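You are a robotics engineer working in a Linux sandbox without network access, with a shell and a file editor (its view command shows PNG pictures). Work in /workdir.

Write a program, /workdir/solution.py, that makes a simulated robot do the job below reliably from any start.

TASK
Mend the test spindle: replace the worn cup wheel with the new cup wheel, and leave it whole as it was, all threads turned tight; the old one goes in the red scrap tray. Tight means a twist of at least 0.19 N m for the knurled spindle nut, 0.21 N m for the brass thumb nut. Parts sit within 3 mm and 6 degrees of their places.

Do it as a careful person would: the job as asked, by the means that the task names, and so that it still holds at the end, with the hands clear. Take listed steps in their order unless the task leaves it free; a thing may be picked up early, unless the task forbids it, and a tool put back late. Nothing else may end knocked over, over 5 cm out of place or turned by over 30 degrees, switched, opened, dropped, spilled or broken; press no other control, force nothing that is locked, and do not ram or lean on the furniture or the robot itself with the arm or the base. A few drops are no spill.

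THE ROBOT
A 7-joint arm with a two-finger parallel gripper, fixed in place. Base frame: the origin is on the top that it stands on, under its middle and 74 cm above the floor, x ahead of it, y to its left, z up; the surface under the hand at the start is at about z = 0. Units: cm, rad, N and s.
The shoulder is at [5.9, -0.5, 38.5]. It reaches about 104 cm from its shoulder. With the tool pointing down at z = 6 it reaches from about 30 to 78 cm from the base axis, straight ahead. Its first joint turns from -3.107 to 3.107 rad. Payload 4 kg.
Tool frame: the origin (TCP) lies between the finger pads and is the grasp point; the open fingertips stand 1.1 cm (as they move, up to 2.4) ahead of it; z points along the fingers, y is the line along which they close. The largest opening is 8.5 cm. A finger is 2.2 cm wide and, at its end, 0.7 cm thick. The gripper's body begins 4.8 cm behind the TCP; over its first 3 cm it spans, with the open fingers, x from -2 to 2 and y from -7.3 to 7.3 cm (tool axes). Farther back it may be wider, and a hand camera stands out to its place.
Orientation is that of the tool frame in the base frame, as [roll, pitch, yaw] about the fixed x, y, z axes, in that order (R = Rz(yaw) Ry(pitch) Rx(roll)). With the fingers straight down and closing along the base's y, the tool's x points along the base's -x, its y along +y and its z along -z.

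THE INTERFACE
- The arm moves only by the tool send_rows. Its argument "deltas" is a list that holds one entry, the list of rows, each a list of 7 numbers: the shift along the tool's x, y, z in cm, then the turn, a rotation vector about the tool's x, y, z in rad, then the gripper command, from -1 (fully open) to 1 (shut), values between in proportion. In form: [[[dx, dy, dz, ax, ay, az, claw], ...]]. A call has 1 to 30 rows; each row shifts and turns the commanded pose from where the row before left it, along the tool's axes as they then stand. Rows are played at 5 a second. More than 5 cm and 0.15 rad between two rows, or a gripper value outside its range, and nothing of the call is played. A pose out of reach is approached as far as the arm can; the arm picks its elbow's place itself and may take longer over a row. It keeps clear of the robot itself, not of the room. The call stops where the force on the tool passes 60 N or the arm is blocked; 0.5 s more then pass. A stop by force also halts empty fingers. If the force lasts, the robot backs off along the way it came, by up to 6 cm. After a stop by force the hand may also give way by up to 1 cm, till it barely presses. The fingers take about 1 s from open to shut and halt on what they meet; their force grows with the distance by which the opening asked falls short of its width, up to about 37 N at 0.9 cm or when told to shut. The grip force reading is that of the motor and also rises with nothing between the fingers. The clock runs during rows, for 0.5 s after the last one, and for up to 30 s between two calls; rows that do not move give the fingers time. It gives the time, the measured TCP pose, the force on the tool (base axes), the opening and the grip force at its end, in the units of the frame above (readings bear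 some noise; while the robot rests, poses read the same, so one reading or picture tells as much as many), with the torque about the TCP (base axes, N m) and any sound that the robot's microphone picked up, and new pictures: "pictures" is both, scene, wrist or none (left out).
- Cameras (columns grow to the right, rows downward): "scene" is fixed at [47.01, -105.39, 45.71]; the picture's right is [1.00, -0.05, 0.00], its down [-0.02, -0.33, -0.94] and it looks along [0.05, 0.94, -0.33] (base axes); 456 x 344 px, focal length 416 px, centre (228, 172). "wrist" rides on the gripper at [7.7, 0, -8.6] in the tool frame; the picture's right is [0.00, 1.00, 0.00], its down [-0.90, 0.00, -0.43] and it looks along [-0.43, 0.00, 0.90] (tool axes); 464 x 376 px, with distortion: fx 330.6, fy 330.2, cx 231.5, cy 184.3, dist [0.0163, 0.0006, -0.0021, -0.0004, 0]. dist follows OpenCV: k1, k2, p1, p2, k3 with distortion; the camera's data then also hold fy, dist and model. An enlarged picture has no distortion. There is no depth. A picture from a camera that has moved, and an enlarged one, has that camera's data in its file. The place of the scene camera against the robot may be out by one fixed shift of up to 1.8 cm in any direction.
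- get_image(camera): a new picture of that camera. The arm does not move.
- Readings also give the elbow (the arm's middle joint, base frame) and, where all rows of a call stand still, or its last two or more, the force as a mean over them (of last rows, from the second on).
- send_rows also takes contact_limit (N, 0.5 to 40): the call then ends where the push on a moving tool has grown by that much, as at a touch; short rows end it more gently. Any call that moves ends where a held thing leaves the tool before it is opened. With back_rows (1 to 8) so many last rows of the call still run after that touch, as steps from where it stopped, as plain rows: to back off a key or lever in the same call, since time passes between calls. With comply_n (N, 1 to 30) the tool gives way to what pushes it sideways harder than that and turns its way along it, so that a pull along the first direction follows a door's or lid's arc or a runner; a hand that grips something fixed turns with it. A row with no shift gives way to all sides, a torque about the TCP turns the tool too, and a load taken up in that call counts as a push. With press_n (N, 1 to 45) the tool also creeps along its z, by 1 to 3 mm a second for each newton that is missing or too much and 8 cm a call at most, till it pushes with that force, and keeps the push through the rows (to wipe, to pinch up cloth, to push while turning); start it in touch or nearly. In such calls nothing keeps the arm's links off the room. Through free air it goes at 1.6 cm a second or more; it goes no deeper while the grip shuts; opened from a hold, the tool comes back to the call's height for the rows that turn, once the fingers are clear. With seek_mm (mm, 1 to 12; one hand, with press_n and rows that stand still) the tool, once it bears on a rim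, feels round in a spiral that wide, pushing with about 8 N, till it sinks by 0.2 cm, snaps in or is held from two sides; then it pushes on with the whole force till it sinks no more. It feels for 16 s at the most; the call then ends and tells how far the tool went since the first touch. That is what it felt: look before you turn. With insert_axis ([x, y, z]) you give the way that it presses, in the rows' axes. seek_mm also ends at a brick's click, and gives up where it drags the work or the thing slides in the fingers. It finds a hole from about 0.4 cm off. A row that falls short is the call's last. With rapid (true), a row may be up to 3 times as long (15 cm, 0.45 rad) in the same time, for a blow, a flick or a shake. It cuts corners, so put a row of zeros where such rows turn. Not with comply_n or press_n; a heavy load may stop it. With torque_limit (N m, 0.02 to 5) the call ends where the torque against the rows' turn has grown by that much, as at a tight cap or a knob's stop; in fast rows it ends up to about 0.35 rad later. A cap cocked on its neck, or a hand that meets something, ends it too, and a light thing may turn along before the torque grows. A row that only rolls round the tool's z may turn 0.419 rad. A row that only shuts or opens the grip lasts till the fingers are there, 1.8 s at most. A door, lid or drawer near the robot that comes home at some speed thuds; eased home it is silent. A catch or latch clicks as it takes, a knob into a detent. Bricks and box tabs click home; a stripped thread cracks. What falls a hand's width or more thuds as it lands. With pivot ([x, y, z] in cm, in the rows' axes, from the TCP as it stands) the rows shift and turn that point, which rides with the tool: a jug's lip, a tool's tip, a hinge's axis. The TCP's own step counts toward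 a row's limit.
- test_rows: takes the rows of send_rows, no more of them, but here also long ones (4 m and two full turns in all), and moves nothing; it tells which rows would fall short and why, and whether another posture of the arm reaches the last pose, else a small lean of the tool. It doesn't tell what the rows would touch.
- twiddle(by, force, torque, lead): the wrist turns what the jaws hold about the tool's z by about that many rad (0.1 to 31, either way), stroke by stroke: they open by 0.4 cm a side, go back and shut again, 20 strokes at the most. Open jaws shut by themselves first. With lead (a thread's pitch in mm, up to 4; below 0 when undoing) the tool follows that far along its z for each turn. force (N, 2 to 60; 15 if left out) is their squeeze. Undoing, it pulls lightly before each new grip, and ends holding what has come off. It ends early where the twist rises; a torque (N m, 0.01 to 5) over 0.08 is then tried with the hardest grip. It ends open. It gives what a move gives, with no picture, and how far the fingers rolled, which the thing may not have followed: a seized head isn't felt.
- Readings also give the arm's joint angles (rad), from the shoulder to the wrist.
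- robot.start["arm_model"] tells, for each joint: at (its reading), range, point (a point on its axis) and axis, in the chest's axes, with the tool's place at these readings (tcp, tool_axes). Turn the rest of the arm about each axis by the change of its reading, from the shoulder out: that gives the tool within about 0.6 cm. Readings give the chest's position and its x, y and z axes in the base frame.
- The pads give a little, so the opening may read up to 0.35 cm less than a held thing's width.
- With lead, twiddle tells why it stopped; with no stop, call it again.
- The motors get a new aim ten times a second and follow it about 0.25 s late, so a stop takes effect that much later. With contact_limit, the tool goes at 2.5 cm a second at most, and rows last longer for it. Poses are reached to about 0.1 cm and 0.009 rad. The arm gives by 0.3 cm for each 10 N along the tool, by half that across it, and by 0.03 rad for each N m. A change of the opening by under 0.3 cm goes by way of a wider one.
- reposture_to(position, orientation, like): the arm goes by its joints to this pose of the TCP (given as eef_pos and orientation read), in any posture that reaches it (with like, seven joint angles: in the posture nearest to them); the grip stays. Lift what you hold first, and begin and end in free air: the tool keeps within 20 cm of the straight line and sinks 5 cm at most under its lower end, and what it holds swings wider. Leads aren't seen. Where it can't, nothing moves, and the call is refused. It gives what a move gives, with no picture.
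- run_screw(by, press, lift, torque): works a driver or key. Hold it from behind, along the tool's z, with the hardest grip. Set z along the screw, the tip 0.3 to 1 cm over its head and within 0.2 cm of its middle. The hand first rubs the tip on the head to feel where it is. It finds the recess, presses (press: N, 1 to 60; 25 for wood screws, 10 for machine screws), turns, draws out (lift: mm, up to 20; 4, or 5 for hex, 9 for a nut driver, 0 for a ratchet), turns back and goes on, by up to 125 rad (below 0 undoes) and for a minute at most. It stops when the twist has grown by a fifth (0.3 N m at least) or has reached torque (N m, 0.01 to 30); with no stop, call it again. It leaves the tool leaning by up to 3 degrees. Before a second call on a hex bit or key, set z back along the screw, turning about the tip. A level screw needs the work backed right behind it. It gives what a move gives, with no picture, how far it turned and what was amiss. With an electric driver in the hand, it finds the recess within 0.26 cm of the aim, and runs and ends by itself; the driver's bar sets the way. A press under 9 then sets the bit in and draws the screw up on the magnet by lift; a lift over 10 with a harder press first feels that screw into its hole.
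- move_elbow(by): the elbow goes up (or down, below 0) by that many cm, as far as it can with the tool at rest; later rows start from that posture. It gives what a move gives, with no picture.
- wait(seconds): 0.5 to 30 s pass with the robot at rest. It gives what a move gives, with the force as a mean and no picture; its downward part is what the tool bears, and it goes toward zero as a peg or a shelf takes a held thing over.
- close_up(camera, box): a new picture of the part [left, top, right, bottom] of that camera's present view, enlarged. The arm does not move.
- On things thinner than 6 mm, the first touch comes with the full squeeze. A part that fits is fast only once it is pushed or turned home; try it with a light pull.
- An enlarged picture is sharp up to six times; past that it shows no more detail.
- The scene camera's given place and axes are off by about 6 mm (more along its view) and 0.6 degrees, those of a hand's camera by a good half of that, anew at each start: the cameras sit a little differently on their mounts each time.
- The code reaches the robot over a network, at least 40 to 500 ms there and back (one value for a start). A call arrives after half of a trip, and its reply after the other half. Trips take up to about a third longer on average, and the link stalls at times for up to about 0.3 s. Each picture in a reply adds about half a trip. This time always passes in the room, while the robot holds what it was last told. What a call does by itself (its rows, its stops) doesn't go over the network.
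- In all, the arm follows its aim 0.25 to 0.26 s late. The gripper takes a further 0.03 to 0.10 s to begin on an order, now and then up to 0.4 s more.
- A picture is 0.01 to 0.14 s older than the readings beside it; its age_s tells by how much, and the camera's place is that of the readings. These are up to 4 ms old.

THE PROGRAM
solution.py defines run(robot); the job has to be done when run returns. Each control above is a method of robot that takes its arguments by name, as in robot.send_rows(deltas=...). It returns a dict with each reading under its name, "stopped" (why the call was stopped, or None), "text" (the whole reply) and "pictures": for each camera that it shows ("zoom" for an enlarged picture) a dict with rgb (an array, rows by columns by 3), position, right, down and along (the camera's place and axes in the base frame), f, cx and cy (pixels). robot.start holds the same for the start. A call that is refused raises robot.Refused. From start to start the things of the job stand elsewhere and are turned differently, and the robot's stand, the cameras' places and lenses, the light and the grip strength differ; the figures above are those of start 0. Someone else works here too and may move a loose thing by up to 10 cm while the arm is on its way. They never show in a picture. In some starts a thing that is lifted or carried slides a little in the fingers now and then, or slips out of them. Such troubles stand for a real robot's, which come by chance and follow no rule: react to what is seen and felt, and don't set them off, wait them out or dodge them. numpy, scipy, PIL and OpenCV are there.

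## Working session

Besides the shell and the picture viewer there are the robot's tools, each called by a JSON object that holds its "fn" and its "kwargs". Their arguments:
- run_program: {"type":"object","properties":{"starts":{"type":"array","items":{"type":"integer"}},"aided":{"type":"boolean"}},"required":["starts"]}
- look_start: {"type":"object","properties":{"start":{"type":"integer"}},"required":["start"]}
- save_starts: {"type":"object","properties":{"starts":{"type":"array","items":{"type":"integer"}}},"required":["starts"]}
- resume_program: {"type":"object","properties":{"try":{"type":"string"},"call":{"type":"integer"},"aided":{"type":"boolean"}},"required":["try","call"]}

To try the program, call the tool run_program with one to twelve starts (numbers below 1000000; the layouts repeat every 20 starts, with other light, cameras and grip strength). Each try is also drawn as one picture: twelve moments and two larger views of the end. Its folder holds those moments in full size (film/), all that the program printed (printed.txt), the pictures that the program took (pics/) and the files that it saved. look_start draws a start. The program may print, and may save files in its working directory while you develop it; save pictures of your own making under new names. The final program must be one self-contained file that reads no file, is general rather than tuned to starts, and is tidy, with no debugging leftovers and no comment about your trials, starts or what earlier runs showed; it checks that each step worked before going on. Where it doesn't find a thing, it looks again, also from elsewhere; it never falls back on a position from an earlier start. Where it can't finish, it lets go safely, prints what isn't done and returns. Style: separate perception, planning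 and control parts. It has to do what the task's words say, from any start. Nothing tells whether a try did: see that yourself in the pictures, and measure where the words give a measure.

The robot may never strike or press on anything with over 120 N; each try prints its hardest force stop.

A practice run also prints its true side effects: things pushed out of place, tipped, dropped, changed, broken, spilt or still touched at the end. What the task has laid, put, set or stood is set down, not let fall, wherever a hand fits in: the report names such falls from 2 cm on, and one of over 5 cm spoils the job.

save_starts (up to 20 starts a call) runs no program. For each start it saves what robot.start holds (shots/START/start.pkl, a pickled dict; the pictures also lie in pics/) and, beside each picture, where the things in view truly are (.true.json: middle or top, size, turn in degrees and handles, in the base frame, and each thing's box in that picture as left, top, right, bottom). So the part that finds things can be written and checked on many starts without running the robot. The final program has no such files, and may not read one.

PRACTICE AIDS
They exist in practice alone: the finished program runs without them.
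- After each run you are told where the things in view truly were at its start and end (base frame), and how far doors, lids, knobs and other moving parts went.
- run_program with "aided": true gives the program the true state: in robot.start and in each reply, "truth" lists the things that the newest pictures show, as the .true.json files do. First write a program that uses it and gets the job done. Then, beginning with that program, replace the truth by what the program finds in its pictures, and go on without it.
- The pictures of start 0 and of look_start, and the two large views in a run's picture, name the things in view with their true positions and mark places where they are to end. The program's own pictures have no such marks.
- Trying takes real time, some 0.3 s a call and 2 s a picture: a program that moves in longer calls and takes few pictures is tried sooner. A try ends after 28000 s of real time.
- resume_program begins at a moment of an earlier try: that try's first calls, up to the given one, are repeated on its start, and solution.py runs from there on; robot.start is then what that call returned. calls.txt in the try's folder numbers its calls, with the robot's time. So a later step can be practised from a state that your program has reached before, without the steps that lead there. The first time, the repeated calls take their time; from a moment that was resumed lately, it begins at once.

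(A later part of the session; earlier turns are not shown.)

```bash
cd /workdir && cat src/20_view.py src/25_eyes.py
```

```text
# =============================================================================
# Perception: fitting the shapes to pictures
# =============================================================================

# Colours, as log ratios against the table: red to green, blue to green, brightness.
TINTS = {
    "table": lambda red, blue, light: (abs(red) < 0.06) & (abs(blue + 0.03) < 0.1) & (light > -0.9),
    "yellow": lambda red, blue, light: (red > 0) & (blue < -0.22),
    "green": lambda red, blue, light: (red < -0.16) & (blue < 0.25),
    "red": lambda red, blue, light: (red > 0.24) & (blue > -0.12),
    "grey": lambda red, blue, light: (red > -0.2) & (blue - red > 0.09) & (blue < 0.35),
    "black": lambda red, blue, light: (abs(red) < 0.2) & (light < -0.45),
    "grey or blue": lambda red, blue, light: blue - red > 0.08,
}

Sighting = namedtuple("Sighting", "score pose")


def tones(rgb):
    red, green, blue = np.moveaxis(np.log(cv2.GaussianBlur(np.float32(rgb), (0, 0), 1.0) + 8), -1, 0)
    return np.dstack([red - green, blue - green, green])


def table_tone(rgb):
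    """The commonest of the bright colours in a picture of the bench."""
    tone = tones(rgb).reshape(-1, 3)
    tone = tone[tone[:, 2] > np.percentile(tone[:, 2], 85) - 0.4]
    mode = np.median(tone, axis=0)
    for width in (0.08, 0.05, 0.04):
        off = np.linalg.norm(tone[:, :2] - mode[:2], axis=1)
        mode = np.median(tone[off < off.min() + width], axis=0)
    return mode


def fingertip_reach(gap):
    """How far the fingertips stand ahead of the TCP at this opening."""
    return 2.4 - 0.093 * (max(gap, 1.0) / 2 - 0.5) ** 2


def edge_merit(contrast):
    return contrast ** 2 / (contrast ** 2 + 0.07 ** 2)


def step_across(gx, gy, nx, ny):
    """The step in log colour across a normal, counted only where the edge runs square to it."""
    across, along = (np.sqrt(np.einsum("...i,...i", g, g) / 3) for g in (gx * nx + gy * ny, gy * nx - gx * ny))
    return np.maximum(across - 1.5 * along, 0)


class View:
    """One picture with its camera, its colours and gradients, and the fingers masked out."""

    BEARINGS = 12

    def __init__(self, picture, table, mount=np.zeros(6), tool=None, gap=None):
        self.rgb = np.asarray(picture["rgb"], np.float32)
        self.focal = np.array([picture["f"], picture.get("fy", picture["f"])])
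        self.centre = np.array([picture["cx"], picture["cy"]])
        self.dist = np.array(picture.get("dist", np.zeros(5)), float)
        axes = np.c_[picture["right"], picture["down"], picture["along"]]
        self.stated = Pose(picture["position"], Rotation.from_matrix(axes).as_matrix())
        self.camera = self.stated.nudged(mount)
        self.tool, self.table = tool, table
        self.clear = np.zeros(self.rgb.shape[:2], np.uint8)
        self.clear[3:-3, 3:-3] = 1
        if tool is not None:
            self._mask_fingers(gap)
        smooth = cv2.GaussianBlur(np.log(self.rgb + 20), (0, 0), 1.0)
        self.gradients = [cv2.Sobel(smooth, cv2.CV_32F, *order, scale=0.44) * self.clear[..., None]
                          for order in ((1, 0), (0, 1))]
        self._maps = {}

    def _mask_fingers(self, gap):
        tip, inner = fingertip_reach(gap), gap / 2
        pad = [(1.15, inner, tip), (1.15, inner + 0.9, tip), (1.2, inner, tip - 3.8), (1.2, inner + 2.0, tip - 3.8),
               (0.9, inner + 1.6, tip - 1.0)]
        link = [(1.5, inner, tip - 3.7), (1.5, inner + 2.0, tip - 3.7), (1.5, inner + 4.2, tip - 6.3),
                (2.0, inner, tip - 7.5), (2.0, inner + 3.5, tip - 7.5)]
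        for side in (-1, 1):
            for block in (pad, link):
                corners = [(face * x, side * y, z) for x, y, z in block for face in (-1, 1)]
                outline = np.clip(self.project(self.tool.apply(corners)), -9999, 9999)
                cv2.fillConvexPoly(self.clear, cv2.convexHull(outline.astype(np.int32)), 0)

    def project(self, points, camera=None):
        camera = camera or self.camera
        local = (np.asarray(points) - camera.p) @ camera.rot
        xy = local[..., :2] / np.maximum(local[..., 2:], 0.5)
        if self.dist.any():
            k1, k2, p1, p2, _ = self.dist
            x, y = xy[..., 0], xy[..., 1]
            r2 = np.minimum(x * x + y * y, 4.0)
            gain = 1 + k1 * r2 + k2 * r2 * r2
            xy = np.stack([x * gain + 2 * p1 * x * y + p2 * (r2 + 2 * x * x),
                           y * gain + 2 * p2 * x * y + p1 * (r2 + 2 * y * y)], axis=-1)
        return xy * self.focal + self.centre

    def on_plane(self, pixel, z):
        """Where the ray of a pixel meets the level plane at height z (lens distortion left out)."""
        ray = self.camera.rot @ np.r_[(np.asarray(pixel) - self.centre) / self.focal, 1.0]
        return self.camera.p + ray * (z - self.camera.p[2]) / min(ray[2], -1e-3)

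    def scale(self, point):
        """Pixels to the centimetre at a point."""
        return self.focal[0] / max((point - self.camera.p) @ self.camera.axis, 5.0)

    def shows(self, pixels):
        return self.sample(self.clear, pixels, cv2.INTER_NEAREST) > 0

    @staticmethod
    def sample(image, pixels, method=cv2.INTER_LINEAR):
        grid = np.asarray(pixels, np.float32).reshape(-1, pixels.shape[-2], 2)
        return cv2.remap(image, grid, None, method).reshape(pixels.shape[:-1] + image.shape[2:])

    def tinted(self, tint):
        """1 where the picture has this colour."""
        if tint not in self._maps:
            self._maps[tint] = TINTS[tint](*np.moveaxis(tones(self.rgb) - self.table, -1, 0)) * self.clear
        return self._maps[tint]

    def patches(self, tint, z):
        """(Area in square cm, middle) of each patch of a colour, taken to lie at height z."""
        count, _, stats, middles = cv2.connectedComponentsWithStats(self.tinted(tint))
        places = [self.on_plane(middle, z) for middle in middles]
        return [(stats[i, cv2.CC_STAT_AREA] / self.scale(places[i]) ** 2, places[i]) for i in range(1, count)]

    def edge_maps(self, slack):
        """For each bearing of a normal, the merit of the best such edge within slack pixels."""
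        if slack not in self._maps:
            disc = cv2.getStructuringElement(cv2.MORPH_ELLIPSE, (2 * slack + 1,) * 2)
            normals = [np.float32(unit(k * np.pi / self.BEARINGS)[:2]) for k in range(self.BEARINGS)]
            self._maps[slack] = [cv2.dilate(np.uint8(255 * edge_merit(step_across(*self.gradients, *normal))), disc)
                                 for normal in normals]
        return self._maps[slack]

    def trace(self, shape, pose, others=()):
        """The edges of a placed shape that this view shows: its own points, pixels, normals."""
        points, tangents = shape.edges(pose.inverse().apply(self.camera.p))
        pixels = self.project(pose.apply(points))
        along = self.project(pose.apply(points + 0.01 * tangents)) - pixels
        normals = along[:, ::-1] * [1, -1] / (np.linalg.norm(along, axis=1, keepdims=True) + 1e-12)
        keep = self.shows(pixels)
        for other in others:
            back = other.pose.inverse()
            keep &= ~other.shape.hides((back * pose).apply(points), back.apply(self.camera.p))
        return points[keep], pixels[keep], normals[keep], keep.mean()

    def slide(self, thing, pose, reach, others=(), slack=0.06):
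        """The best match of a thing's edges and colour, moved level by up to reach cm."""
        _, pixels, normals, share = self.trace(thing.shape, pose, others)
        if share < 0.3:
            return Sighting(0.0, pose)
        middle = pose.apply(thing.shape.skin.mean(axis=0))
        scale = self.scale(middle)
        half = min(int(reach * scale), 150)

        def around(image, pixel):
            return cv2.getRectSubPix(image, (2 * half + 1,) * 2, tuple(map(float, pixel)), patchType=cv2.CV_32F)

        maps = self.edge_maps(max(1, round(slack * scale)))
        bearings = np.round(np.arctan2(normals[:, 1], normals[:, 0]) / np.pi * self.BEARINGS).astype(int)
        edges = sum(around(maps[k % self.BEARINGS], pixel) for k, pixel in zip(bearings, pixels)) / (255 * len(pixels))
        skin = self.project(pose.apply(thing.shape.skin[::len(thing.shape.skin) // 50]))
        skin = skin[self.shows(skin)]
        colour = sum(around(self.tinted(thing.tint), pixel) for pixel in skin) / max(len(skin), 1)
        score = edges * (0.5 + 0.5 * np.minimum(colour / 0.6, 1)) * min(1.0, 0.4 + share)
        row, column = np.unravel_index(score.argmax(), score.shape)
        pixel = self.project(middle)
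        shift = self.on_plane(pixel + [column - half, row - half], middle[2]) - self.on_plane(pixel, middle[2])
        return Sighting(float(score.max()), pose.shifted(shift))

    def nearest_edges(self, pixels, normals, spread):
        """For each pixel, the offset along its normal to a close edge, and a weight from 0 to 1."""
        offsets = np.arange(-np.ceil(2.5 * spread) - 1, np.ceil(2.5 * spread) + 1.1, 0.5)
        line = pixels[:, None] + offsets[:, None] * normals[:, None]
        profile = step_across(*(self.sample(g, line) for g in self.gradients), *normals.T[..., None, None])
        left, middle, right = profile[:, :-2], profile[:, 1:-1], profile[:, 2:]
        peak = (middle > left) & (middle >= right)
        where = offsets[1:-1] + peak * 0.25 * (right - left) / np.maximum(2 * middle - left - right, 1e-6)
        merit = peak * edge_merit(middle) * np.exp(-0.5 * (where / spread) ** 2)
        best = np.arange(len(pixels)), merit.argmax(axis=1)
        return where[best], merit[best]


def refine(views, thing, pose, leeway, others=(), axes=np.eye(3), coarse=0.15):
    """Least squares pull of a thing's edges onto those of the pictures.

    leeway is how far the pose may be out, along and about the given axes;
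    coarse is the first search width in cm.
    """
    leeway = np.array(leeway, float)
    free = np.flatnonzero(leeway)
    pivot = pose.apply(thing.shape.skin.mean(axis=0))
    x = np.zeros(6)

    def moved(step):
        return pose.turned(turn(axes @ step[3:]), pivot).shifted(axes @ step[:3])

    for spreads in ([coarse, coarse, 0.7 * coarse, 0.1], [0.07, 0.05, 0.05], [0.03, 0.02, 0.02]):
        tracks = []
        for view in views:
            points, pixels, normals, share = view.trace(thing.shape, moved(x), others)
            if share:
                slope = np.stack([((view.project(moved(x + probe).apply(points)) - pixels) * normals).sum(axis=1)
                                  for probe in 1e-4 * np.eye(6)[free]], axis=1) / 1e-4
                tracks.append((view, points, normals, slope, view.scale(pivot)))
        for spread in spreads:
            matrix = np.diag(leeway[free] ** -2.0)
            pull = -matrix @ x[free]
            for view, points, normals, slope, scale in tracks:
                offsets, weights = view.nearest_edges(view.project(moved(x).apply(points)), normals,
                                                      max(spread * scale, 1.0))
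                weights = weights / max(0.06 * scale, 1.5) ** 2
                matrix += slope.T @ (slope * weights[:, None])
                pull += slope.T @ (offsets * weights)
            x[free] += np.linalg.solve(matrix, pull)
    return Sighting(min(view.slide(thing, moved(x), 0, others).score for view in views), moved(x))


def best(sightings):
    return max(sightings, key=lambda sighting: sighting.score, default=Sighting(0.0, None))


def sweep(view, thing, rots, heights, others):
    """Sightings of a thing lying with any of these axes anywhere in a picture, the best first."""
    rows, columns = view.clear.shape
    colour = cv2.boxFilter(np.float32(view.tinted(thing.tint)), -1, (96, 96), normalize=False)
    found = []
    for column, row, z in lattice(np.linspace(36, columns - 36, 7), np.linspace(36, rows - 36, 6), heights):
        point = at(view.on_plane((column, row), z + thing.shape.height / 2), z)
        scale = view.scale(point)
        if np.hypot(*point[:2]) < 120 and colour[int(row), int(column)] > 2 * scale ** 2:
            found.append(best(view.slide(thing, thing.shape.resting(point, rot), 38 / scale, slack=0.2)
                              for rot in rots))
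    found = sorted(found, key=lambda sighting: -sighting.score)[:8]
    found = [view.slide(thing, sighting.pose, 1.0, others, slack=0.15) for sighting in found]
    return sorted(found, key=lambda sighting: -sighting.score)


class Eyes:
    """The cameras, and what can be measured with them from where the arm stands."""

    SURE = 0.6
    LEVEL = (0.5, 0.5, 0, 0, 0, 0.1)
    LOOSE = (0.3, 0.3, 0.3, 0.05, 0.05, 0.1)
    MOUNT_LEEWAY = (0.3, 0.3, 0.7, 0.006, 0.006, 0.006)

    def __init__(self, robot, arm, station):
        self.robot, self.arm, self.station = robot, arm, station
        first = robot.start["pictures"]["wrist"]
        self.lens = View(first, table_tone(first["rgb"]))
        self.on_tool = arm.tool.inverse() * self.lens.stated
        self.table, self.mount, self.marks = self.lens.table, np.zeros(6), []

    def scene(self):
        picture = self.robot.get_image(camera="scene")["pictures"]["scene"]
        return View(picture, table_tone(picture["rgb"]))

    def look(self, point=None, radius=0.0):
        """A picture from the hand, enlarged round the point if one is given."""
        box = None
        if point is not None:
            camera = (self.arm.tool * self.on_tool).nudged(self.mount)
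            size = np.array(self.lens.clear.shape[::-1])
            half = size * max(radius * self.lens.focal[0] / np.linalg.norm(point - camera.p) / size[1], 1 / 12)
            if half[1] < 0.4 * size[1]:
                middle = np.clip(self.lens.project(point, camera), half, size - half)
                box = [int(edge) for edge in np.r_[middle - half, middle + half]]
        if box:
            picture = self.robot.close_up(camera="wrist", box=box)["pictures"]["zoom"]
        else:
            picture = self.robot.get_image(camera="wrist")["pictures"]["wrist"]
        return View(picture, self.table, self.mount, self.arm.tool, self.arm.gap)

    def look_at(self, thing, pose):
        return self.look(pose.apply(thing.shape.middle), 1.3 * thing.shape.radius + 1.0)

    def balance(self, bare_points):
        """Learn the table's colour in the hand camera, from places known to be bare."""
        view = self.look()
        pixels = view.project(bare_points)
        pixels = pixels[view.shows(pixels)]
        self.table = table_tone(view.sample(view.rgb, pixels)[None] if len(pixels) > 50 else view.rgb)

    def spot_spindle(self):
        """Find the spindle by its hood, anywhere under the hand."""
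        view, hood = self.look(), self.station.hood
        top = hood.seat.p[2] + Hood.TOP
        found = best(view.slide(hood, Pose(at(middle, hood.seat.p[2] + rise), turn(UP * heading)), 3.5, slack=0.25)
                     for area, middle in view.patches("yellow", top) if area > 60
                     for heading in np.radians(np.arange(0, 360, 4)) for rise in (-0.7, 0.7))
        if found.score < self.SURE:
            return False
        self.station.frame = found.pose.at_height(0)
        return self.calibrate(hood, 1.5, view)

    def calibrate(self, part, reach, view=None):
        """Add a sight of a seated part, and solve for the spindle's frame and the camera's mount."""
        station = self.station
        seat = station.seat(part)
        view = view or self.look_at(part, seat)
        rough = best(view.slide(part, seat.shifted(UP * rise * reach), reach, slack=0.1 * reach)
                     for rise in (0, -0.5, 0.5, -1, 1))
        found = refine([view], part, rough.pose, (0.5, 0.5, 1, 0, 0, 0.1), coarse=0.2 * reach)
        if found.score < 0.75:
            return False
        points, pixels, _, _ = view.trace(part.shape, found.pose)
        self.marks.append((view, part.seat.apply(points[::4]), pixels[::4], 0.12 * view.scale(found.pose.p)))

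        def frame_of(x):
            return station.frame.nudged([x[6], x[7], 0, 0, 0, x[8]])

        def misfit(x):
            misses = [(seen.project(frame_of(x).apply(marks), seen.stated.nudged(x[:6])) - spots) / blur
                      for seen, marks, spots, blur in self.marks]
            return np.r_[np.vstack(misses).ravel(), x[:6] / self.MOUNT_LEEWAY]

        solved = least_squares(misfit, np.r_[self.mount, 0, 0, 0], loss="soft_l1", f_scale=0.3, x_scale="jac").x
        self.mount, station.frame = solved[:6], frame_of(solved)
        return True

    def confirm(self, thing, reach=1.0, leeway=LOOSE, guess=None):
        """Is the thing within reach cm of where it is thought to be? If so, its pose is renewed."""
        guess, others = guess or thing.pose, self.station.others(thing)
        view = self.look_at(thing, guess)
        rough = best(view.slide(thing, guess * Pose(np.zeros(3), rot), reach, others, slack=0.12)
                     for rot in thing.shape.spins(0.1))
        found = best(refine([view], thing, pose, leeway, others, self.arm.tool.rot if leeway[2] else np.eye(3))
                     for pose in (guess, rough.pose))
        trace("confirm", thing.name, found)
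        if found.score > self.SURE:
            thing.pose = found.pose
        return found.score > self.SURE

    def spot(self, thing, view):
        """Find a thing that stands on the table anywhere in this picture from the hand."""
        for sighting in sweep(view, thing, thing.shape.spins(), [0.0], self.station.others(thing))[:2]:
            trace("spot", thing.name, sighting)
            if sighting.score > 0.5 and self.confirm(thing, leeway=self.LEVEL, guess=sighting.pose):
                return True
        return False

    def hints(self, thing):
        """Places on the table where the fixed camera seems to show the thing."""
        view = self.scene()
        found = sweep(view, thing, thing.shape.spins()[::3], [0.0], self.station.others(thing))
        return [pose.p for score, pose in found if score > 0.75 and flat_distance(pose.p, self.station.frame.p) < 60][:1]
```

```bash
cd /workdir && cat src/30_plan.py src/40_arm.py
```

```text
# =============================================================================
# Planning: reach, free room, grips and routes
# =============================================================================

class Reach:
    """Where the arm can put its tool, and ways there that keep its joints in range."""

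    HAND, LONGEST, NEAREST, ROLL = 31.0, 71.8, 25.0, 2.45

    def __init__(self, start):
        joints = np.array(start["arm_model"]["point"]) + start["chest position"]
        self.shoulder = at(joints[0], joints[1, 2])

    def bearing(self, point):
        return float(np.arctan2(point[1] - self.shoulder[1], point[0] - self.shoulder[0]))

    def distance(self, point):
        return flat_distance(point, self.shoulder)

    def point(self, bearing, distance, z):
        return at(self.shoulder + distance * unit(bearing), z)

    def polar(self, pose):
        """A tool pose as bearing, distance, height, roll against the bearing, and lean."""
        bearing, lean = self.bearing(pose.p), swing(-UP, pose.axis)
        roll = wrap(Pose(pose.p, lean.T @ pose.rot).heading - bearing)
        return np.r_[bearing, self.distance(pose.p), pose.p[2], roll, turn(-UP * bearing) @ rotvec_of(lean)]

    def pose(self, polar):
        lean = turn(turn(UP * polar[0]) @ polar[4:])
        return Pose(self.point(*polar[:3]), lean @ pointing_down(polar[0] + polar[3]))

    def arc(self, start, end):
        """Poses from start to end that go round the robot and never wind the wrist through its stop."""
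        a, b = self.polar(start), self.polar(end)
        count = int(max(np.linalg.norm(end.p - start.p) / 2.5,
                        (abs(b[0] + b[3] - a[0] - a[3]) + np.linalg.norm(b[4:] - a[4:])) / 0.135)) + 1
        return [self.pose(polar) for polar in np.linspace(a, b, count + 1)]

    def drawn_in(self, pose):
        """The pose, or the one nearer to the robot that the stretched arm just reaches."""
        wrist = pose.p - self.HAND * pose.axis
        limit = np.sqrt(self.LONGEST ** 2 - (wrist[2] - self.shoulder[2]) ** 2)
        return pose.shifted(unit(self.bearing(wrist)) * min(limit - self.distance(wrist), 0))

    def strain(self, pose):
        """Near 0 for an easy pose, and infinite for one that the arm cannot take."""
        wrist = pose.p - self.HAND * pose.axis
        stretch = np.linalg.norm(wrist - self.shoulder)
        near, roll = min(self.distance(wrist), self.distance(pose.p)), abs(self.polar(pose)[3])
        if stretch > self.LONGEST or near < self.NEAREST or roll > self.ROLL:
            return np.inf
        return 0.15 * roll + 4 * max(roll - 1.9, 0) + 0.3 * max(stretch - 67, 0) + 0.3 * max(34 - near, 0)

    def overlook(self, point, z, roll=0.0):
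        """A pose at height z from which the hand camera sees the point."""
        bearing, distance = self.bearing(point), self.distance(point)
        stand = np.clip(distance, 34, 68 - z / 4)
        lean = max(np.arctan2(distance - stand, z), 0) * unit(-np.pi / 2)
        return self.pose(np.r_[bearing, stand, z, roll, lean])

    def posture(self, pose):
        """Joint angles with the elbow straight up, near those that reach the pose."""
        polar = self.polar(pose)
        return [float(polar[0]), 0.45, 0.0, 1.45, 0.0, 1.25, float(polar[3])]


def hand_points(gap):
    """Points on the fingers, the gripper's body and the camera, in the tool's frame."""
    tip, inner = fingertip_reach(gap), gap / 2
    fingers = [(x, side * (inner + out), tip - back) for x in (-1, 0, 1) for side in (-1, 1)
               for out, back in ((0, 0), (0.7, 0), (1.5, 1), (1.9, 2.5), (2, 3.7), (3.1, 5), (4.2, 6.3))]
    return np.vstack([fingers, lattice([-2, 0, 2], np.linspace(-6, 6, 9), [-5.5]), ring(4.2, -8.0, 16)[0],
                      ring(4.7, -14.0, 16)[0], ring(4.7, -22.0, 16)[0],
                      lattice([5, 6.5, 8, 9.5], [-2.5, -1, 1, 2.5], [-7.5, -10.5])])


class Relief:
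    """The height of what stands on the bench, as a map."""

    CELL, HALF = 0.5, 120.0
    SIZE = int(2 * HALF / CELL) + 1

    def __init__(self, ground, points):
        heights = np.float32(ground)
        np.maximum.at(heights, self.index(points), points[:, 2])
        self.close = cv2.dilate(heights, np.ones((3, 3), np.uint8))
        self.wide = cv2.dilate(heights, cv2.getStructuringElement(cv2.MORPH_ELLIPSE, (9, 9)))

    @classmethod
    def index(cls, points):
        cells = np.clip(np.round((points[..., :2] + cls.HALF) / cls.CELL), 0, cls.SIZE - 1).astype(int)
        return cells[..., 1], cells[..., 0]

    def depth(self, points):
        """How far the deepest of the points lies under the things near it."""
        return float((self.wide[self.index(points)] - points[:, 2]).max())

    def crowding(self, points):
        cells = self.index(points)
        close, wide = (np.clip(heights[cells] - points[:, 2], 0, 2).sum() for heights in (self.close, self.wide))
        return float(0.5 * close + 0.05 * wide)


class Planner:
    """Chooses places, grips and routes from what has been seen of the bench."""

    PAD = 1.5

    def __init__(self, station, reach):
        self.station, self.reach = station, reach
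        span = np.linspace(-Relief.HALF, Relief.HALF, Relief.SIZE)
        self.cells = lattice(span, span, [0.0]).reshape(Relief.SIZE, Relief.SIZE, 3)
        self.bare = np.zeros((Relief.SIZE, Relief.SIZE), bool)

    def note_table(self, view):
        """Mark what the picture shows as bare table."""
        seen = view.sample(view.tinted("table"), view.project(self.cells), cv2.INTER_NEAREST)
        self.bare |= cv2.morphologyEx(seen, cv2.MORPH_OPEN, np.ones((7, 7), np.uint8)).astype(bool)

    def note_under(self, thing):
        """Mark the table under a thing that stands on it."""
        self.bare |= self._distances(thing.pose.p) < np.hypot(*thing.shape.skin.T[:2]).max() + 1.5

    def _distances(self, point):
        return np.linalg.norm(self.cells - at(point, 0), axis=2)

    def relief(self, without=None):
        """All but one thing. What is not known to be bare counts as low, but as a tall card behind the spindle."""
        station = self.station
        behind = station.frame.inverse().apply(self.cells)[..., 1]
        ground = np.where(self.bare, 0, np.clip(2.5 * (behind - 13), 2.5, 27))
        ground[self._distances(self.reach.shoulder) < 16] = 14
        skins = [thing.pose.apply(thing.shape.skin) for thing in station.others(without)]
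        return Relief(ground, np.vstack([station.frame.apply(station.body), *skins]))

    def route(self, start, end, gap, part=None, held=None):
        """Corner poses up, across at a height that clears everything, and to over the end."""
        points = hand_points(gap)
        if part:
            points = np.vstack([points, held.apply(part.shape.skin)])
        relief, across = self.relief(part), self.reach.arc(start, end)
        cruise = max(pose.p[2] + relief.depth(pose.apply(points)) for pose in across) + 1.8
        return [self.reach.drawn_in(pose.at_height(max(pose.p[2], cruise))) for pose in across]

    def free_spot(self, part):
        """A bare place near the part, well within reach and clear of everything else."""
        station, relief = self.station, self.relief(part)
        room = cv2.distanceTransform(np.uint8(relief.close <= 0), cv2.DIST_L2, 5) * Relief.CELL
        wanted = np.clip(part.shape.radius, 3.0, Hood.DISC) + 4.5
        out = self._distances(self.reach.shoulder)
        behind = station.frame.inverse().apply(self.cells)[..., 1]
        cost = self._distances(part.pose.p) + 10 * np.maximum(wanted - room, 0)
        cost[(room < wanted - 3) | (out < 33) | (out > 65) | (behind > 3)] = np.inf
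        if np.isinf(cost.min()):
            raise Failure(f"there is no free place for the {part.name}")
        return self.cells[np.unravel_index(cost.argmin(), cost.shape)]

    def _ranked(self, part, options):
        """The tool poses among (pose, cost) that the arm can take, the easiest and least crowded first."""
        relief, hand = self.relief(part), hand_points(part.opening)
        rated = [(cost + self.reach.strain(pose) + relief.crowding(pose.apply(hand)), pose) for pose, cost in options]
        return [pose for cost, pose in sorted(rated, key=lambda entry: entry[0]) if cost < np.inf]

    def grips(self, part):
        """Tool poses that pinch the part; a grip square to it comes before a slanted one."""
        pose, pinch, options = part.pose, part.pinch, []
        round_part = isinstance(part.shape, Turned)
        if round_part:
            pose = Pose(pose.p, turn(UP * np.arctan2(pose.axis[1], pose.axis[0])) @ turn([0, pose.tilt, 0]))
        floor = part.shape.lowest(pose)
        for spin, out, lean in lattice(np.arange(24) * np.pi / 12, np.unique([-pinch.out, pinch.out]),
                                       [0, -0.2, 0.2, -0.4, 0.4, -0.6, 0.6, 0.8]):
            centre = pose * Pose(np.zeros(3), pointing_down(spin)) * Pose([0, out, -pinch.height])
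            tool = centre * Pose(np.zeros(3), turn([0, lean, 0])) * Pose([0, 0, -self.PAD])
            if -tool.axis[2] < np.cos(0.95):
                continue
            tips = tool.apply([(-1.1, 0, 2.4), (1.1, 0, 2.4)])[:, 2].min()
            tool = tool.shifted(UP * max(max(centre.p[2] - 1.0 if lean else 0, floor + 0.25) - tips, 0))
            askew = 0 if round_part else 6 * (abs(np.cos(spin)) > 0.1)
            options.append((tool, askew + (8 + 3 * abs(lean) if lean else 0)))
        return self._ranked(part, options)

    def placings(self, part, held, goals):
        """Tool poses that put the held part at one of the goals, turned any way if it is round."""
        spins = np.arange(24) * np.pi / 12 if isinstance(part.shape, Turned) else [0.0]
        back = held.inverse()
        return self._ranked(part, [(goal * Pose(np.zeros(3), turn(UP * spin)) * back, 0.3 * rank)
                                   for rank, goal in enumerate(goals) for spin in spins])

    def tray_goals(self):
        tray = self.station.tray.pose
        inward = -unit(self.reach.bearing(tray.p))
        return [Pose(at(tray.p + shift * inward, Tray.FLOOR), tray.rot) for shift in (0.0, 1.0, -1.0)]


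# =============================================================================
# Control: the arm, and the skills built on it
# =============================================================================

class Setback(Exception):
    """Something went amiss that a new look and a new try may put right."""


class Arm:
    """Sends rows, and keeps track of the pose that the robot is aiming at."""

    OPEN = 8.5

    def __init__(self, robot):
        self.robot, self.claw = robot, -1.0
        self._read(robot.start)
        self.aim = self.tool

    def _read(self, reply):
        self.tool = Pose(reply["eef_pos"], Rotation.from_euler("xyz", reply["orientation"]).as_matrix())
        self.force = np.array(reply.get("mean force", reply["force"]), float)
        self.twist, self.gap = reply["moment"][2], reply["finger_gap"]
        self.joints = np.array(reply["joint angles"])
        self.stopped = reply["stopped"] or ("out of reach" if "out of reach" in reply["text"] else None)
        trace("reply", reply)

    def play(self, steps, still=2, **limits):
        """Play steps (shift and turn, in the tool's axes), then stand still. False if a limit ended them."""
        steps = [*steps, *[np.zeros(6)] * still]
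        for first in range(0, len(steps), 30):
            batch = steps[first:first + 30]
            self._read(self.robot.send_rows(deltas=[[[*map(float, step), self.claw] for step in batch]], **limits))
            if self.stopped:
                self.aim = self.tool
                return False
            for step in batch:
                self.aim = self.aim.nudged(step)
        return True

    def follow(self, corners, stride=3.0, still=2, **limits):
        """Go through the poses in straight lines, stride cm to the row."""
        steps, aim = [], self.aim
        for corner in corners:
            off = aim.inverse() * corner
            count = int(max(np.linalg.norm(off.p) / stride, np.linalg.norm(rotvec_of(off.rot)) / 0.14)) + 1
            for left in range(count, 0, -1):
                off = aim.inverse() * corner
                steps.append(np.r_[np.round(off.p / left, 2),
                                   np.radians(np.round(np.degrees(rotvec_of(off.rot)) / left, 2))])
                aim = aim.nudged(steps[-1])
        return self.play(steps, still, **limits)

    def move(self, *corners, **limits):
        """A move through free air, after which the measured pose trims the aim."""
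        if not self.follow(corners, **limits):
            raise Setback(f"a move ended early ({self.stopped})")
        off = self.aim.inverse() * self.tool
        self.aim = self.aim.nudged(0.4 * np.r_[off.p, rotvec_of(off.rot)])

    def probe(self, shift, limit, stride=0.12):
        """Go straight on until the push grows by limit N; True if something was met."""
        start = self.aim
        if self.follow([start.shifted(shift)], stride, still=0, contact_limit=limit):
            return False
        self.aim = start.shifted(shift * ((self.tool.p - start.p) @ shift) / (shift @ shift))
        return True

    def roll(self, angle, sink=0.0, stride=0.35, **limits):
        """Turn about the tool's z, clockwise from above, going sink cm along it. False if a limit ended it."""
        count = int(abs(angle) / stride) + 1
        sinks = np.diff(np.round(np.linspace(0, sink, count + 1), 2))
        step = np.radians(np.round(np.degrees(angle / count), 2))
        return self.play([np.array([0, 0, dz, 0, 0, step]) for dz in sinks], **limits)

    def rest(self):
        """Stand still, and give the mean force on the tool."""
        self.play([], still=3)
        return self.force

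    def seek(self):
        """Feel round for a hole under the held thing."""
        self.play([], still=3, press_n=8, seek_mm=4)
        self.aim = self.tool

    def set_gap(self, gap):
        claw = float(np.clip(1 - 2 * gap / self.OPEN, -1, 1))
        if claw != self.claw:
            self.claw = claw
            self.play([], still=2)

    def reposture(self, pose, like):
        self._read(self.robot.reposture_to(position=pose.p.tolist(), like=like,
                                           orientation=Rotation.from_matrix(pose.rot).as_euler("xyz").tolist()))
        self.aim = self.tool if self.stopped else pose
```

```bash
cd /workdir && cat src/50_hand.py src/60_job.py; cat dev/build.py dev/tail.py dev/ed.py
```

```text
class Hand:
    """Skills: finding, taking, carrying, setting down, fitting and screwing parts."""

    STROKE = 4.2
    OVERLOOK = 36.0

    def __init__(self, robot):
        self.station, self.arm, self.reach = Station(), Arm(robot), Reach(robot.start)
        self.eyes, self.planner = Eyes(robot, self.arm, self.station), Planner(self.station, self.reach)
        self.part = self.held = None

    # ---- moving about

    def travel(self, pose):
        """Go up, across and down to a pose in free air."""
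        arm = self.arm
        route = self.planner.route(arm.aim, pose, arm.gap, self.part, self.held)
        try:
            arm.move(route[0], *route)
            if np.linalg.norm(route[-1].p - pose.p) > 0.05:
                arm.move(pose, contact_limit=15)
        finally:
            self.mind_grip()

    def overlook(self, point, z=OVERLOOK, roll=0.0):
        """Hold the empty hand high over a point, with the elbow up."""
        pose = self.reach.overlook(point, z, roll)
        self.travel(pose)
        self.arm.set_gap(Arm.OPEN)
        if abs(self.arm.joints[2]) > 0.5 and z >= self.OVERLOOK:
            self.arm.reposture(pose, self.reach.posture(pose))

    def back_off(self, distance):
        self.arm.follow([self.reach.drawn_in(self.arm.aim * Pose([0, 0, -distance]))], stride=1.5)

    # ---- finding

    def search(self, thing):
        """Look for a thing where it was, where the fixed camera shows it, and then all around."""
        def viewpoints():
            if thing.pose:
                yield thing.middle
            yield from self.eyes.hints(thing)
            centre, radius = (thing.middle, 20) if thing.pose else (self.station.frame.p, 30)
            yield from ring(radius, 0, 6, centre)[0]

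        for point in viewpoints():
            self.overlook(point)
            view = self.eyes.look()
            self.planner.note_table(view)
            if self.eyes.spot(thing, view):
                self.planner.note_under(thing)
                return
        raise Failure(f"the {thing.name} is nowhere to be seen")

    # ---- holding

    def mind_grip(self):
        """Follow the held part with the tool, and notice if it is gone."""
        part = self.part
        if part:
            part.pose = self.arm.tool * self.held
            if self.arm.gap < part.pinch.width - 0.6:
                self.part = None
                raise Setback(f"the {part.name} slipped out of the fingers")

    def check_grip(self):
        """See how the part lies in the fingers now."""
        self.mind_grip()
        if not self.eyes.confirm(self.part, leeway=(0.15, 0.15, 0.25, 0.02, 0.04, 0.05)):
            raise Setback(f"the {self.part.name} does not lie in the fingers as it should")
        self.held = self.arm.tool.inverse() * self.part.pose

    def close_on(self, part):
        self.arm.set_gap(0)
        if abs(self.arm.gap - part.pinch.width) > 0.45:
            self.arm.set_gap(part.opening)
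            raise Setback(f"the fingers did not shut on the {part.name}")

    def take_hold(self, part):
        self.part, self.held = part, self.arm.tool.inverse() * part.pose
        self.check_grip()

    def let_go(self):
        self.mind_grip()
        part, self.part = self.part, None
        self.arm.set_gap(part.opening)

    def reach_for(self, part, choose):
        """Bring the open fingers round the part; choose gives the grip from the part's newest pose."""
        arm = self.arm
        for _ in range(4):
            grip, before = choose(), part.pose
            self.travel(self.reach.drawn_in(grip * Pose([0, 0, -4.5])))
            arm.set_gap(part.opening)
            if not self.eyes.confirm(part):
                self.search(part)
                continue
            shift = part.middle - before.apply(part.shape.middle)
            if np.linalg.norm(shift) > 0.5:
                continue
            if not self.station.on_pin(part):
                grip = part.pose * before.inverse() * grip
            arm.move(grip * Pose([0, 0, -3.0]))
            if arm.probe(3.0 * grip.axis, 6, stride=0.5) and np.linalg.norm(arm.tool.p - grip.p) > 0.4:
                raise Setback(f"the fingers met something on their way to the {part.name}")
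            return
        raise Setback(f"the {part.name} is not where it was seen")

    def pick(self, part, suits):
        """Take the part, from its pin or wherever it lies; suits tells which holds will do for what follows."""
        def choose():
            grips = self.planner.grips(part)
            if not grips:
                raise Failure(f"the {part.name} is out of reach")
            return next((grip for grip in grips[:60] if suits(grip.inverse() * part.pose)), grips[0])

        if part.thread and self.station.on_pin(part):
            self.unscrew(part)
        else:
            self.reach_for(part, choose)
            self.close_on(part)
            self.take_hold(part)
        rise = part.pin_top + 0.6 - part.pose.p[2] if self.station.on_pin(part) else 1.0
        caught = self.arm.probe(UP * rise, 20, stride=0.45)
        self.mind_grip()
        if caught:
            raise Setback(f"the {part.name} caught as it was lifted")

    # ---- putting

    def set_down(self, tool):
        """Lower the held part until it stands, let go of it, and see where it is."""
        part = self.part
        self.travel(tool.shifted(UP * 2.0))
        touched = self.arm.probe(-UP * 2.8, 2.5)
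        self.mind_grip()
        if not touched:
            raise Setback(f"nothing bore the {part.name} where it was to stand")
        self.let_go()
        self.back_off(5.0)
        if not self.eyes.confirm(part):
            self.search(part)

    def park(self):
        """Stand the held part on a free place of the table."""
        part = self.part
        rot, spot = part.pose.levelled().rot, self.planner.free_spot(part)
        goals = [Pose(spot, turn(UP * spin) @ rot) for spin in (0, 0.5, -0.5, 1, -1)]
        placings = self.planner.placings(part, self.held, goals)
        if not placings:
            raise Failure(f"the {part.name} cannot be set down")
        self.set_down(placings[0])

    def slip_on(self, part):
        """Lower the held part over its pin, to its seat or to the start of its thread."""
        arm = self.arm
        goal = self.station.seat(part).shifted(UP * (part.thread.length if part.thread else 0))
        above = UP * (part.pin_top + 0.5 - goal.p[2])
        tool = self.planner.placings(part, self.held, [goal])[0]
        goal = tool * self.held
        self.travel(tool.shifted(above + UP))
        for _ in range(3):
            self.check_grip()
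            arm.move((goal * self.held.inverse()).shifted(above))
            arm.move((goal * self.held.inverse()).shifted(above - 0.15 * UP))
            free = arm.force
            for _ in range(6):
                self.mind_grip()
                arm.probe(UP * (goal.p[2] - 0.4 - part.pose.p[2]), 4)
                push = at(arm.rest() - free, 0)
                self.check_grip()
                if part.pose.p[2] < goal.p[2] + 0.25:
                    return
                if np.linalg.norm(push) > 0.7:
                    arm.follow([arm.aim.shifted(0.06 * push / np.linalg.norm(push) + 0.1 * UP)])
                else:
                    arm.seek()
            arm.probe(UP * max(part.pin_top + 1.0 - part.pose.p[2], 0.5), 20, stride=0.45)
        raise Setback(f"the {part.name} would not go over its pin")

    # ---- screwing

    def stroke_start(self, nut, way, z):
        """The tool pose on the nut's axis from which the wrist can turn a whole stroke that way."""
        heading = self.arm.tool.heading - self.arm.joints[6] + way * self.STROKE / 2
        return Pose(at(self.station.seat(nut).p, z + nut.pinch.height + Planner.PAD), pointing_down(heading))

    def regrip(self, nut, way, z):
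        """Open, wind the wrist back for a stroke that way, and shut on the nut, whose foot is at height z."""
        arm = self.arm
        arm.set_gap(nut.opening)
        arm.roll(arm.joints[6] - way * self.STROKE / 2, stride=0.4, still=0)
        start = self.stroke_start(nut, way, z)
        arm.move(Pose(start.p, pointing_down(arm.aim.heading)))
        self.close_on(nut)

    def unscrew(self, nut):
        """Turn the nut back until a light pull lifts it."""
        arm, seat, thread = self.arm, self.station.seat(nut), nut.thread
        grip_height = nut.pinch.height + Planner.PAD
        self.reach_for(nut, lambda: Pose(at(seat.p, nut.pose.p[2] + grip_height),
                                         pointing_down(self.reach.bearing(seat.p))))
        z, lead = max(nut.pose.p[2], seat.p[2]), thread.pitch * self.STROKE / (2 * np.pi)
        for _ in range(16):
            self.regrip(nut, -1, z)
            arm.roll(-self.STROKE, -lead)
            z = min(z + lead, seat.p[2] + thread.length)
            if z > seat.p[2] + thread.length - thread.pitch and not arm.probe(0.6 * UP, 6, stride=0.1):
                nut.pose = Pose(arm.tool.p - UP * grip_height)
                self.take_hold(nut)
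                return
        raise Setback(f"the {nut.name} did not come off")

    def screw_on(self, nut):
        """Run the nut down its thread and turn it tight."""
        arm, seat, thread = self.arm, self.station.seat(nut), nut.thread
        z, lead = seat.p[2] + thread.length, thread.pitch * self.STROKE / (2 * np.pi)
        for stroke in range(16):
            self.regrip(nut, 1, z)
            if stroke < 2:
                arm.follow([arm.aim.shifted(-0.06 * UP)], still=0)
            if not arm.roll(self.STROKE, lead, stride=0.3, torque_limit=0.12) and self.tighten(thread.twist):
                arm.set_gap(nut.opening)
                nut.pose = seat
                return
            z = max(z - lead, seat.p[2] + lead)
        arm.set_gap(nut.opening)
        raise Setback(f"the {nut.name} did not come tight")

    def tighten(self, twist):
        """Turn on in small steps until the nut resists with well over this twist."""
        felt = [0.0]
        while len(felt) < 40 and self.arm.joints[6] > -2.8:
            self.arm.roll(0.025)
            felt.append(self.arm.twist)
            if np.mean(felt[-2:]) > twist + 0.1:
                return True
            if len(felt) > 10 and max(felt[-6:]) < 0.08:
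                break
        return False


# =============================================================================
# The job
# =============================================================================

class Job:
    """The steps of the repair; each checks its own result and is tried anew after a setback."""

    TRIES = 8

    def __init__(self, robot):
        self.hand = Hand(robot)
        self.station, self.eyes, self.planner = self.hand.station, self.hand.eyes, self.hand.planner

    def steps(self):
        station = self.station
        stack = [station.brass, station.hood, station.knurled, station.flange]
        return [("find the spindle", self.find_spindle),
                ("find the scrap tray", partial(self.hand.search, station.tray)),
                ("find the new cup wheel", partial(self.hand.search, station.new)),
                *[(f"take off the {part.name}", partial(self.take_off, part)) for part in stack],
                ("lay the worn cup wheel in the scrap tray", self.scrap),
                *[(f"fit the {part.name}", partial(self.fit, part)) for part in [station.new, *reversed(stack)]],
                ("check the spindle and clear the hand", self.finish)]

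    def attempt(self, step):
        for _ in range(self.TRIES):
            try:
                return step()
            except Setback as setback:
                print(f"Trying again: {setback}.")
                self.free_hand()
        raise Failure("it went amiss too often")

    def free_hand(self):
        """Set down whatever is held, and draw the fingers back."""
        hand = self.hand
        if hand.part and not self.station.on_pin(hand.part):
            with suppress(Setback, Failure):
                hand.park()
        if hand.part:
            hand.arm.probe(-UP * (hand.part.shape.lowest(hand.part.pose) + 1), 3, stride=0.3)
            with suppress(Setback):
                hand.let_go()
        hand.back_off(5.0)

    def find_spindle(self):
        """Find the spindle, then measure it and the hand camera against each other from several sides."""
        hand, eyes, station, reach = self.hand, self.eyes, self.station, self.hand.reach
        scene = eyes.scene()
        self.planner.note_table(scene)
        patches = sorted(scene.patches("yellow", 11.5), key=lambda patch: -patch[0])
        hints = [middle for area, middle in patches if area > 15 and 25 < reach.distance(middle) < 75]
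        eyes.marks.clear()
        for point in [*hints, *(reach.point(bearing, 52, 0) for bearing in (0, -0.5, 0.5, -1, 1))]:
            pose = reach.overlook(point, Hand.OVERLOOK)
            hand.arm.reposture(pose, reach.posture(pose))
            eyes.balance(self.planner.cells[::3, ::3][self.planner.bare[::3, ::3]])
            if eyes.spot_spindle():
                break
        else:
            raise Failure("the spindle is nowhere to be seen")
        sights = [(station.hood, 1.5, 24, 1.7), (station.hood, 1.5, 27, 0), (station.hood, 1.0, 24, -1.7),
                  (station.brass, 0.5, 19, -1.6), (station.brass, 0.5, 21, 0), (station.brass, 0.5, 19, 1.6)]
        seen = 0
        for part, leeway, z, roll in sights:
            station.hood.pose = station.seat(station.hood)
            hand.overlook(station.seat(part).p, z, roll)
            seen += eyes.calibrate(part, leeway)
        if seen < len(sights) - 1:
            raise Setback("the spindle could not be measured")
        for part in (station.brass, station.hood, station.knurled, station.flange, station.worn):
            part.pose = station.seat(part)
        hand.overlook(station.frame.apply([0, -12, 0]))
        self.planner.note_table(eyes.look())

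    def take_off(self, part):
        self.hand.pick(part, lambda held: True)
        self.hand.park()

    def scrap(self):
        hand, station, planner = self.hand, self.station, self.planner
        worn, tray = station.worn, station.tray
        hand.pick(worn, lambda held: planner.placings(worn, held, planner.tray_goals()))
        hand.travel(hand.reach.overlook(tray.middle, 26))
        if not self.eyes.confirm(tray, 3.0, Eyes.LEVEL) and not self.eyes.spot(tray, self.eyes.look()):
            hand.park()
            hand.search(tray)
            raise Setback("the scrap tray was not where it had been seen")
        hand.check_grip()
        placings = planner.placings(worn, hand.held, planner.tray_goals())
        if not placings:
            raise Setback("the scrap tray is out of reach with this grip")
        hand.set_down(placings[0])
        if not station.in_tray(worn):
            raise Setback("the worn cup wheel does not lie in the tray")

    def fit(self, part):
        hand, station = self.hand, self.station

        def suits(held):
            return held.tilt > np.pi - 0.15 and self.planner.placings(part, held, [station.seat(part)])

        hand.pick(part, suits)
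        if not suits(hand.held):
            raise Setback(f"the {part.name} needs a squarer grip")
        hand.slip_on(part)
        hand.let_go()
        if part.thread:
            hand.screw_on(part)
        hand.back_off(5.0)
        if not (self.eyes.confirm(part) and station.seated(part)):
            raise Setback(f"the {part.name} is not on its seat")

    def finish(self):
        station = self.station
        self.hand.overlook(station.frame.p, 26)
        for part in (station.hood, station.brass):
            if not (self.eyes.confirm(part) and station.seated(part)):
                raise Failure(f"the {part.name} does not seem to be on its seat")
        self.hand.overlook(station.frame.p)


def run(robot):
    job = Job(robot)
    steps = job.steps()
    for done, (_, step) in enumerate(steps):
        try:
            trace("step", steps[done][0])
            job.attempt(step)
        except (Failure, robot.Refused) as reason:
            with suppress(Failure, robot.Refused):
                job.free_hand()
            print(f"Stopped: {reason}. Not done: {'; '.join(name for name, _ in steps[done:])}.")
            return
    print("Done: the new cup wheel is fitted, both nuts are tight, and the worn wheel lies in the scrap tray.")
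import sys,glob,re
src=''.join(open(f).read() for f in sorted(glob.glob('/workdir/src/*.py')))
if 'final' in sys.argv: src=re.sub(r'(?m)^ *trace\(.*\n','',src)
else:
    src+=open('/workdir/dev/tail.py').read()
    for f in sys.argv[1:]: src+=open(f).read()
    src+='\n\n_run = run\n\n\ndef run(robot):\n    try:\n        _run(robot)\n    except Exception:\n        import traceback\n        print(traceback.format_exc())\n    print(" " * 3000)\n'
open('/workdir/solution.py','w').write(src); compile(src,'s','exec'); print(len(src.split('\n')),'lines')


def trace(kind, *what):
    import sys, time
    np.set_printoptions(suppress=True, precision=2, linewidth=200)
    f = sys._getframe(1); names = []
    while f and len(names) < 6:
        names.append(f.f_code.co_name); f = f.f_back
    where = "<".join(n for n in names if n not in ("_read", "play", "follow", "attempt", "run", "<module>"))[:44]
    if kind == "reply":
        r = what[0]
        known = ('clock', 'eef_pos', 'orientation', 'force', 'moment', 'finger_gap', 'grip_force', 'joint angles', 'elbow', 'chest', 'joints allow', 'mean force')
        ex = [l[:200] for l in r['text'].split('\n') if not l.startswith(known)]
        print(r['clock'], where, r['eef_pos'], r['orientation'], 'F', r.get('mean force', r['force']), 'M', r['moment'][2], 'gap', r['finger_gap'], 'q', r['joint angles'][2], r['joint angles'][6], *ex)
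    elif isinstance(what[-1], Sighting):
        s = what[-1]
        print('  #', kind, where, *what[:-1], round(s.score, 2), s.pose.p, 'tilt', round(np.degrees(s.pose.tilt), 1), 'head', round(np.degrees(s.pose.heading), 1))
    else:
        print('##', kind, *what)
import glob
def sub(a,b,n=1):
    hits=[f for f in sorted(glob.glob('/workdir/src/*.py')) if a in open(f).read()]
    total=sum(open(f).read().count(a) for f in hits)
    assert total==n or (n==0 and total), (total,a[:80])
    for f in hits:
        s=open(f).read(); open(f,'w').write(s.replace(a,b))
def between(a,b,new):
    hits=[f for f in sorted(glob.glob('/workdir/src/*.py')) if a in open(f).read()]; assert len(hits)==1,(hits,a)
    s=open(hits[0]).read(); assert s.count(a)==1,a; i=s.index(a); j=s.index(b,i+1) if b else len(s); open(hits[0],'w').write(s[:i]+new+s[j:])
```

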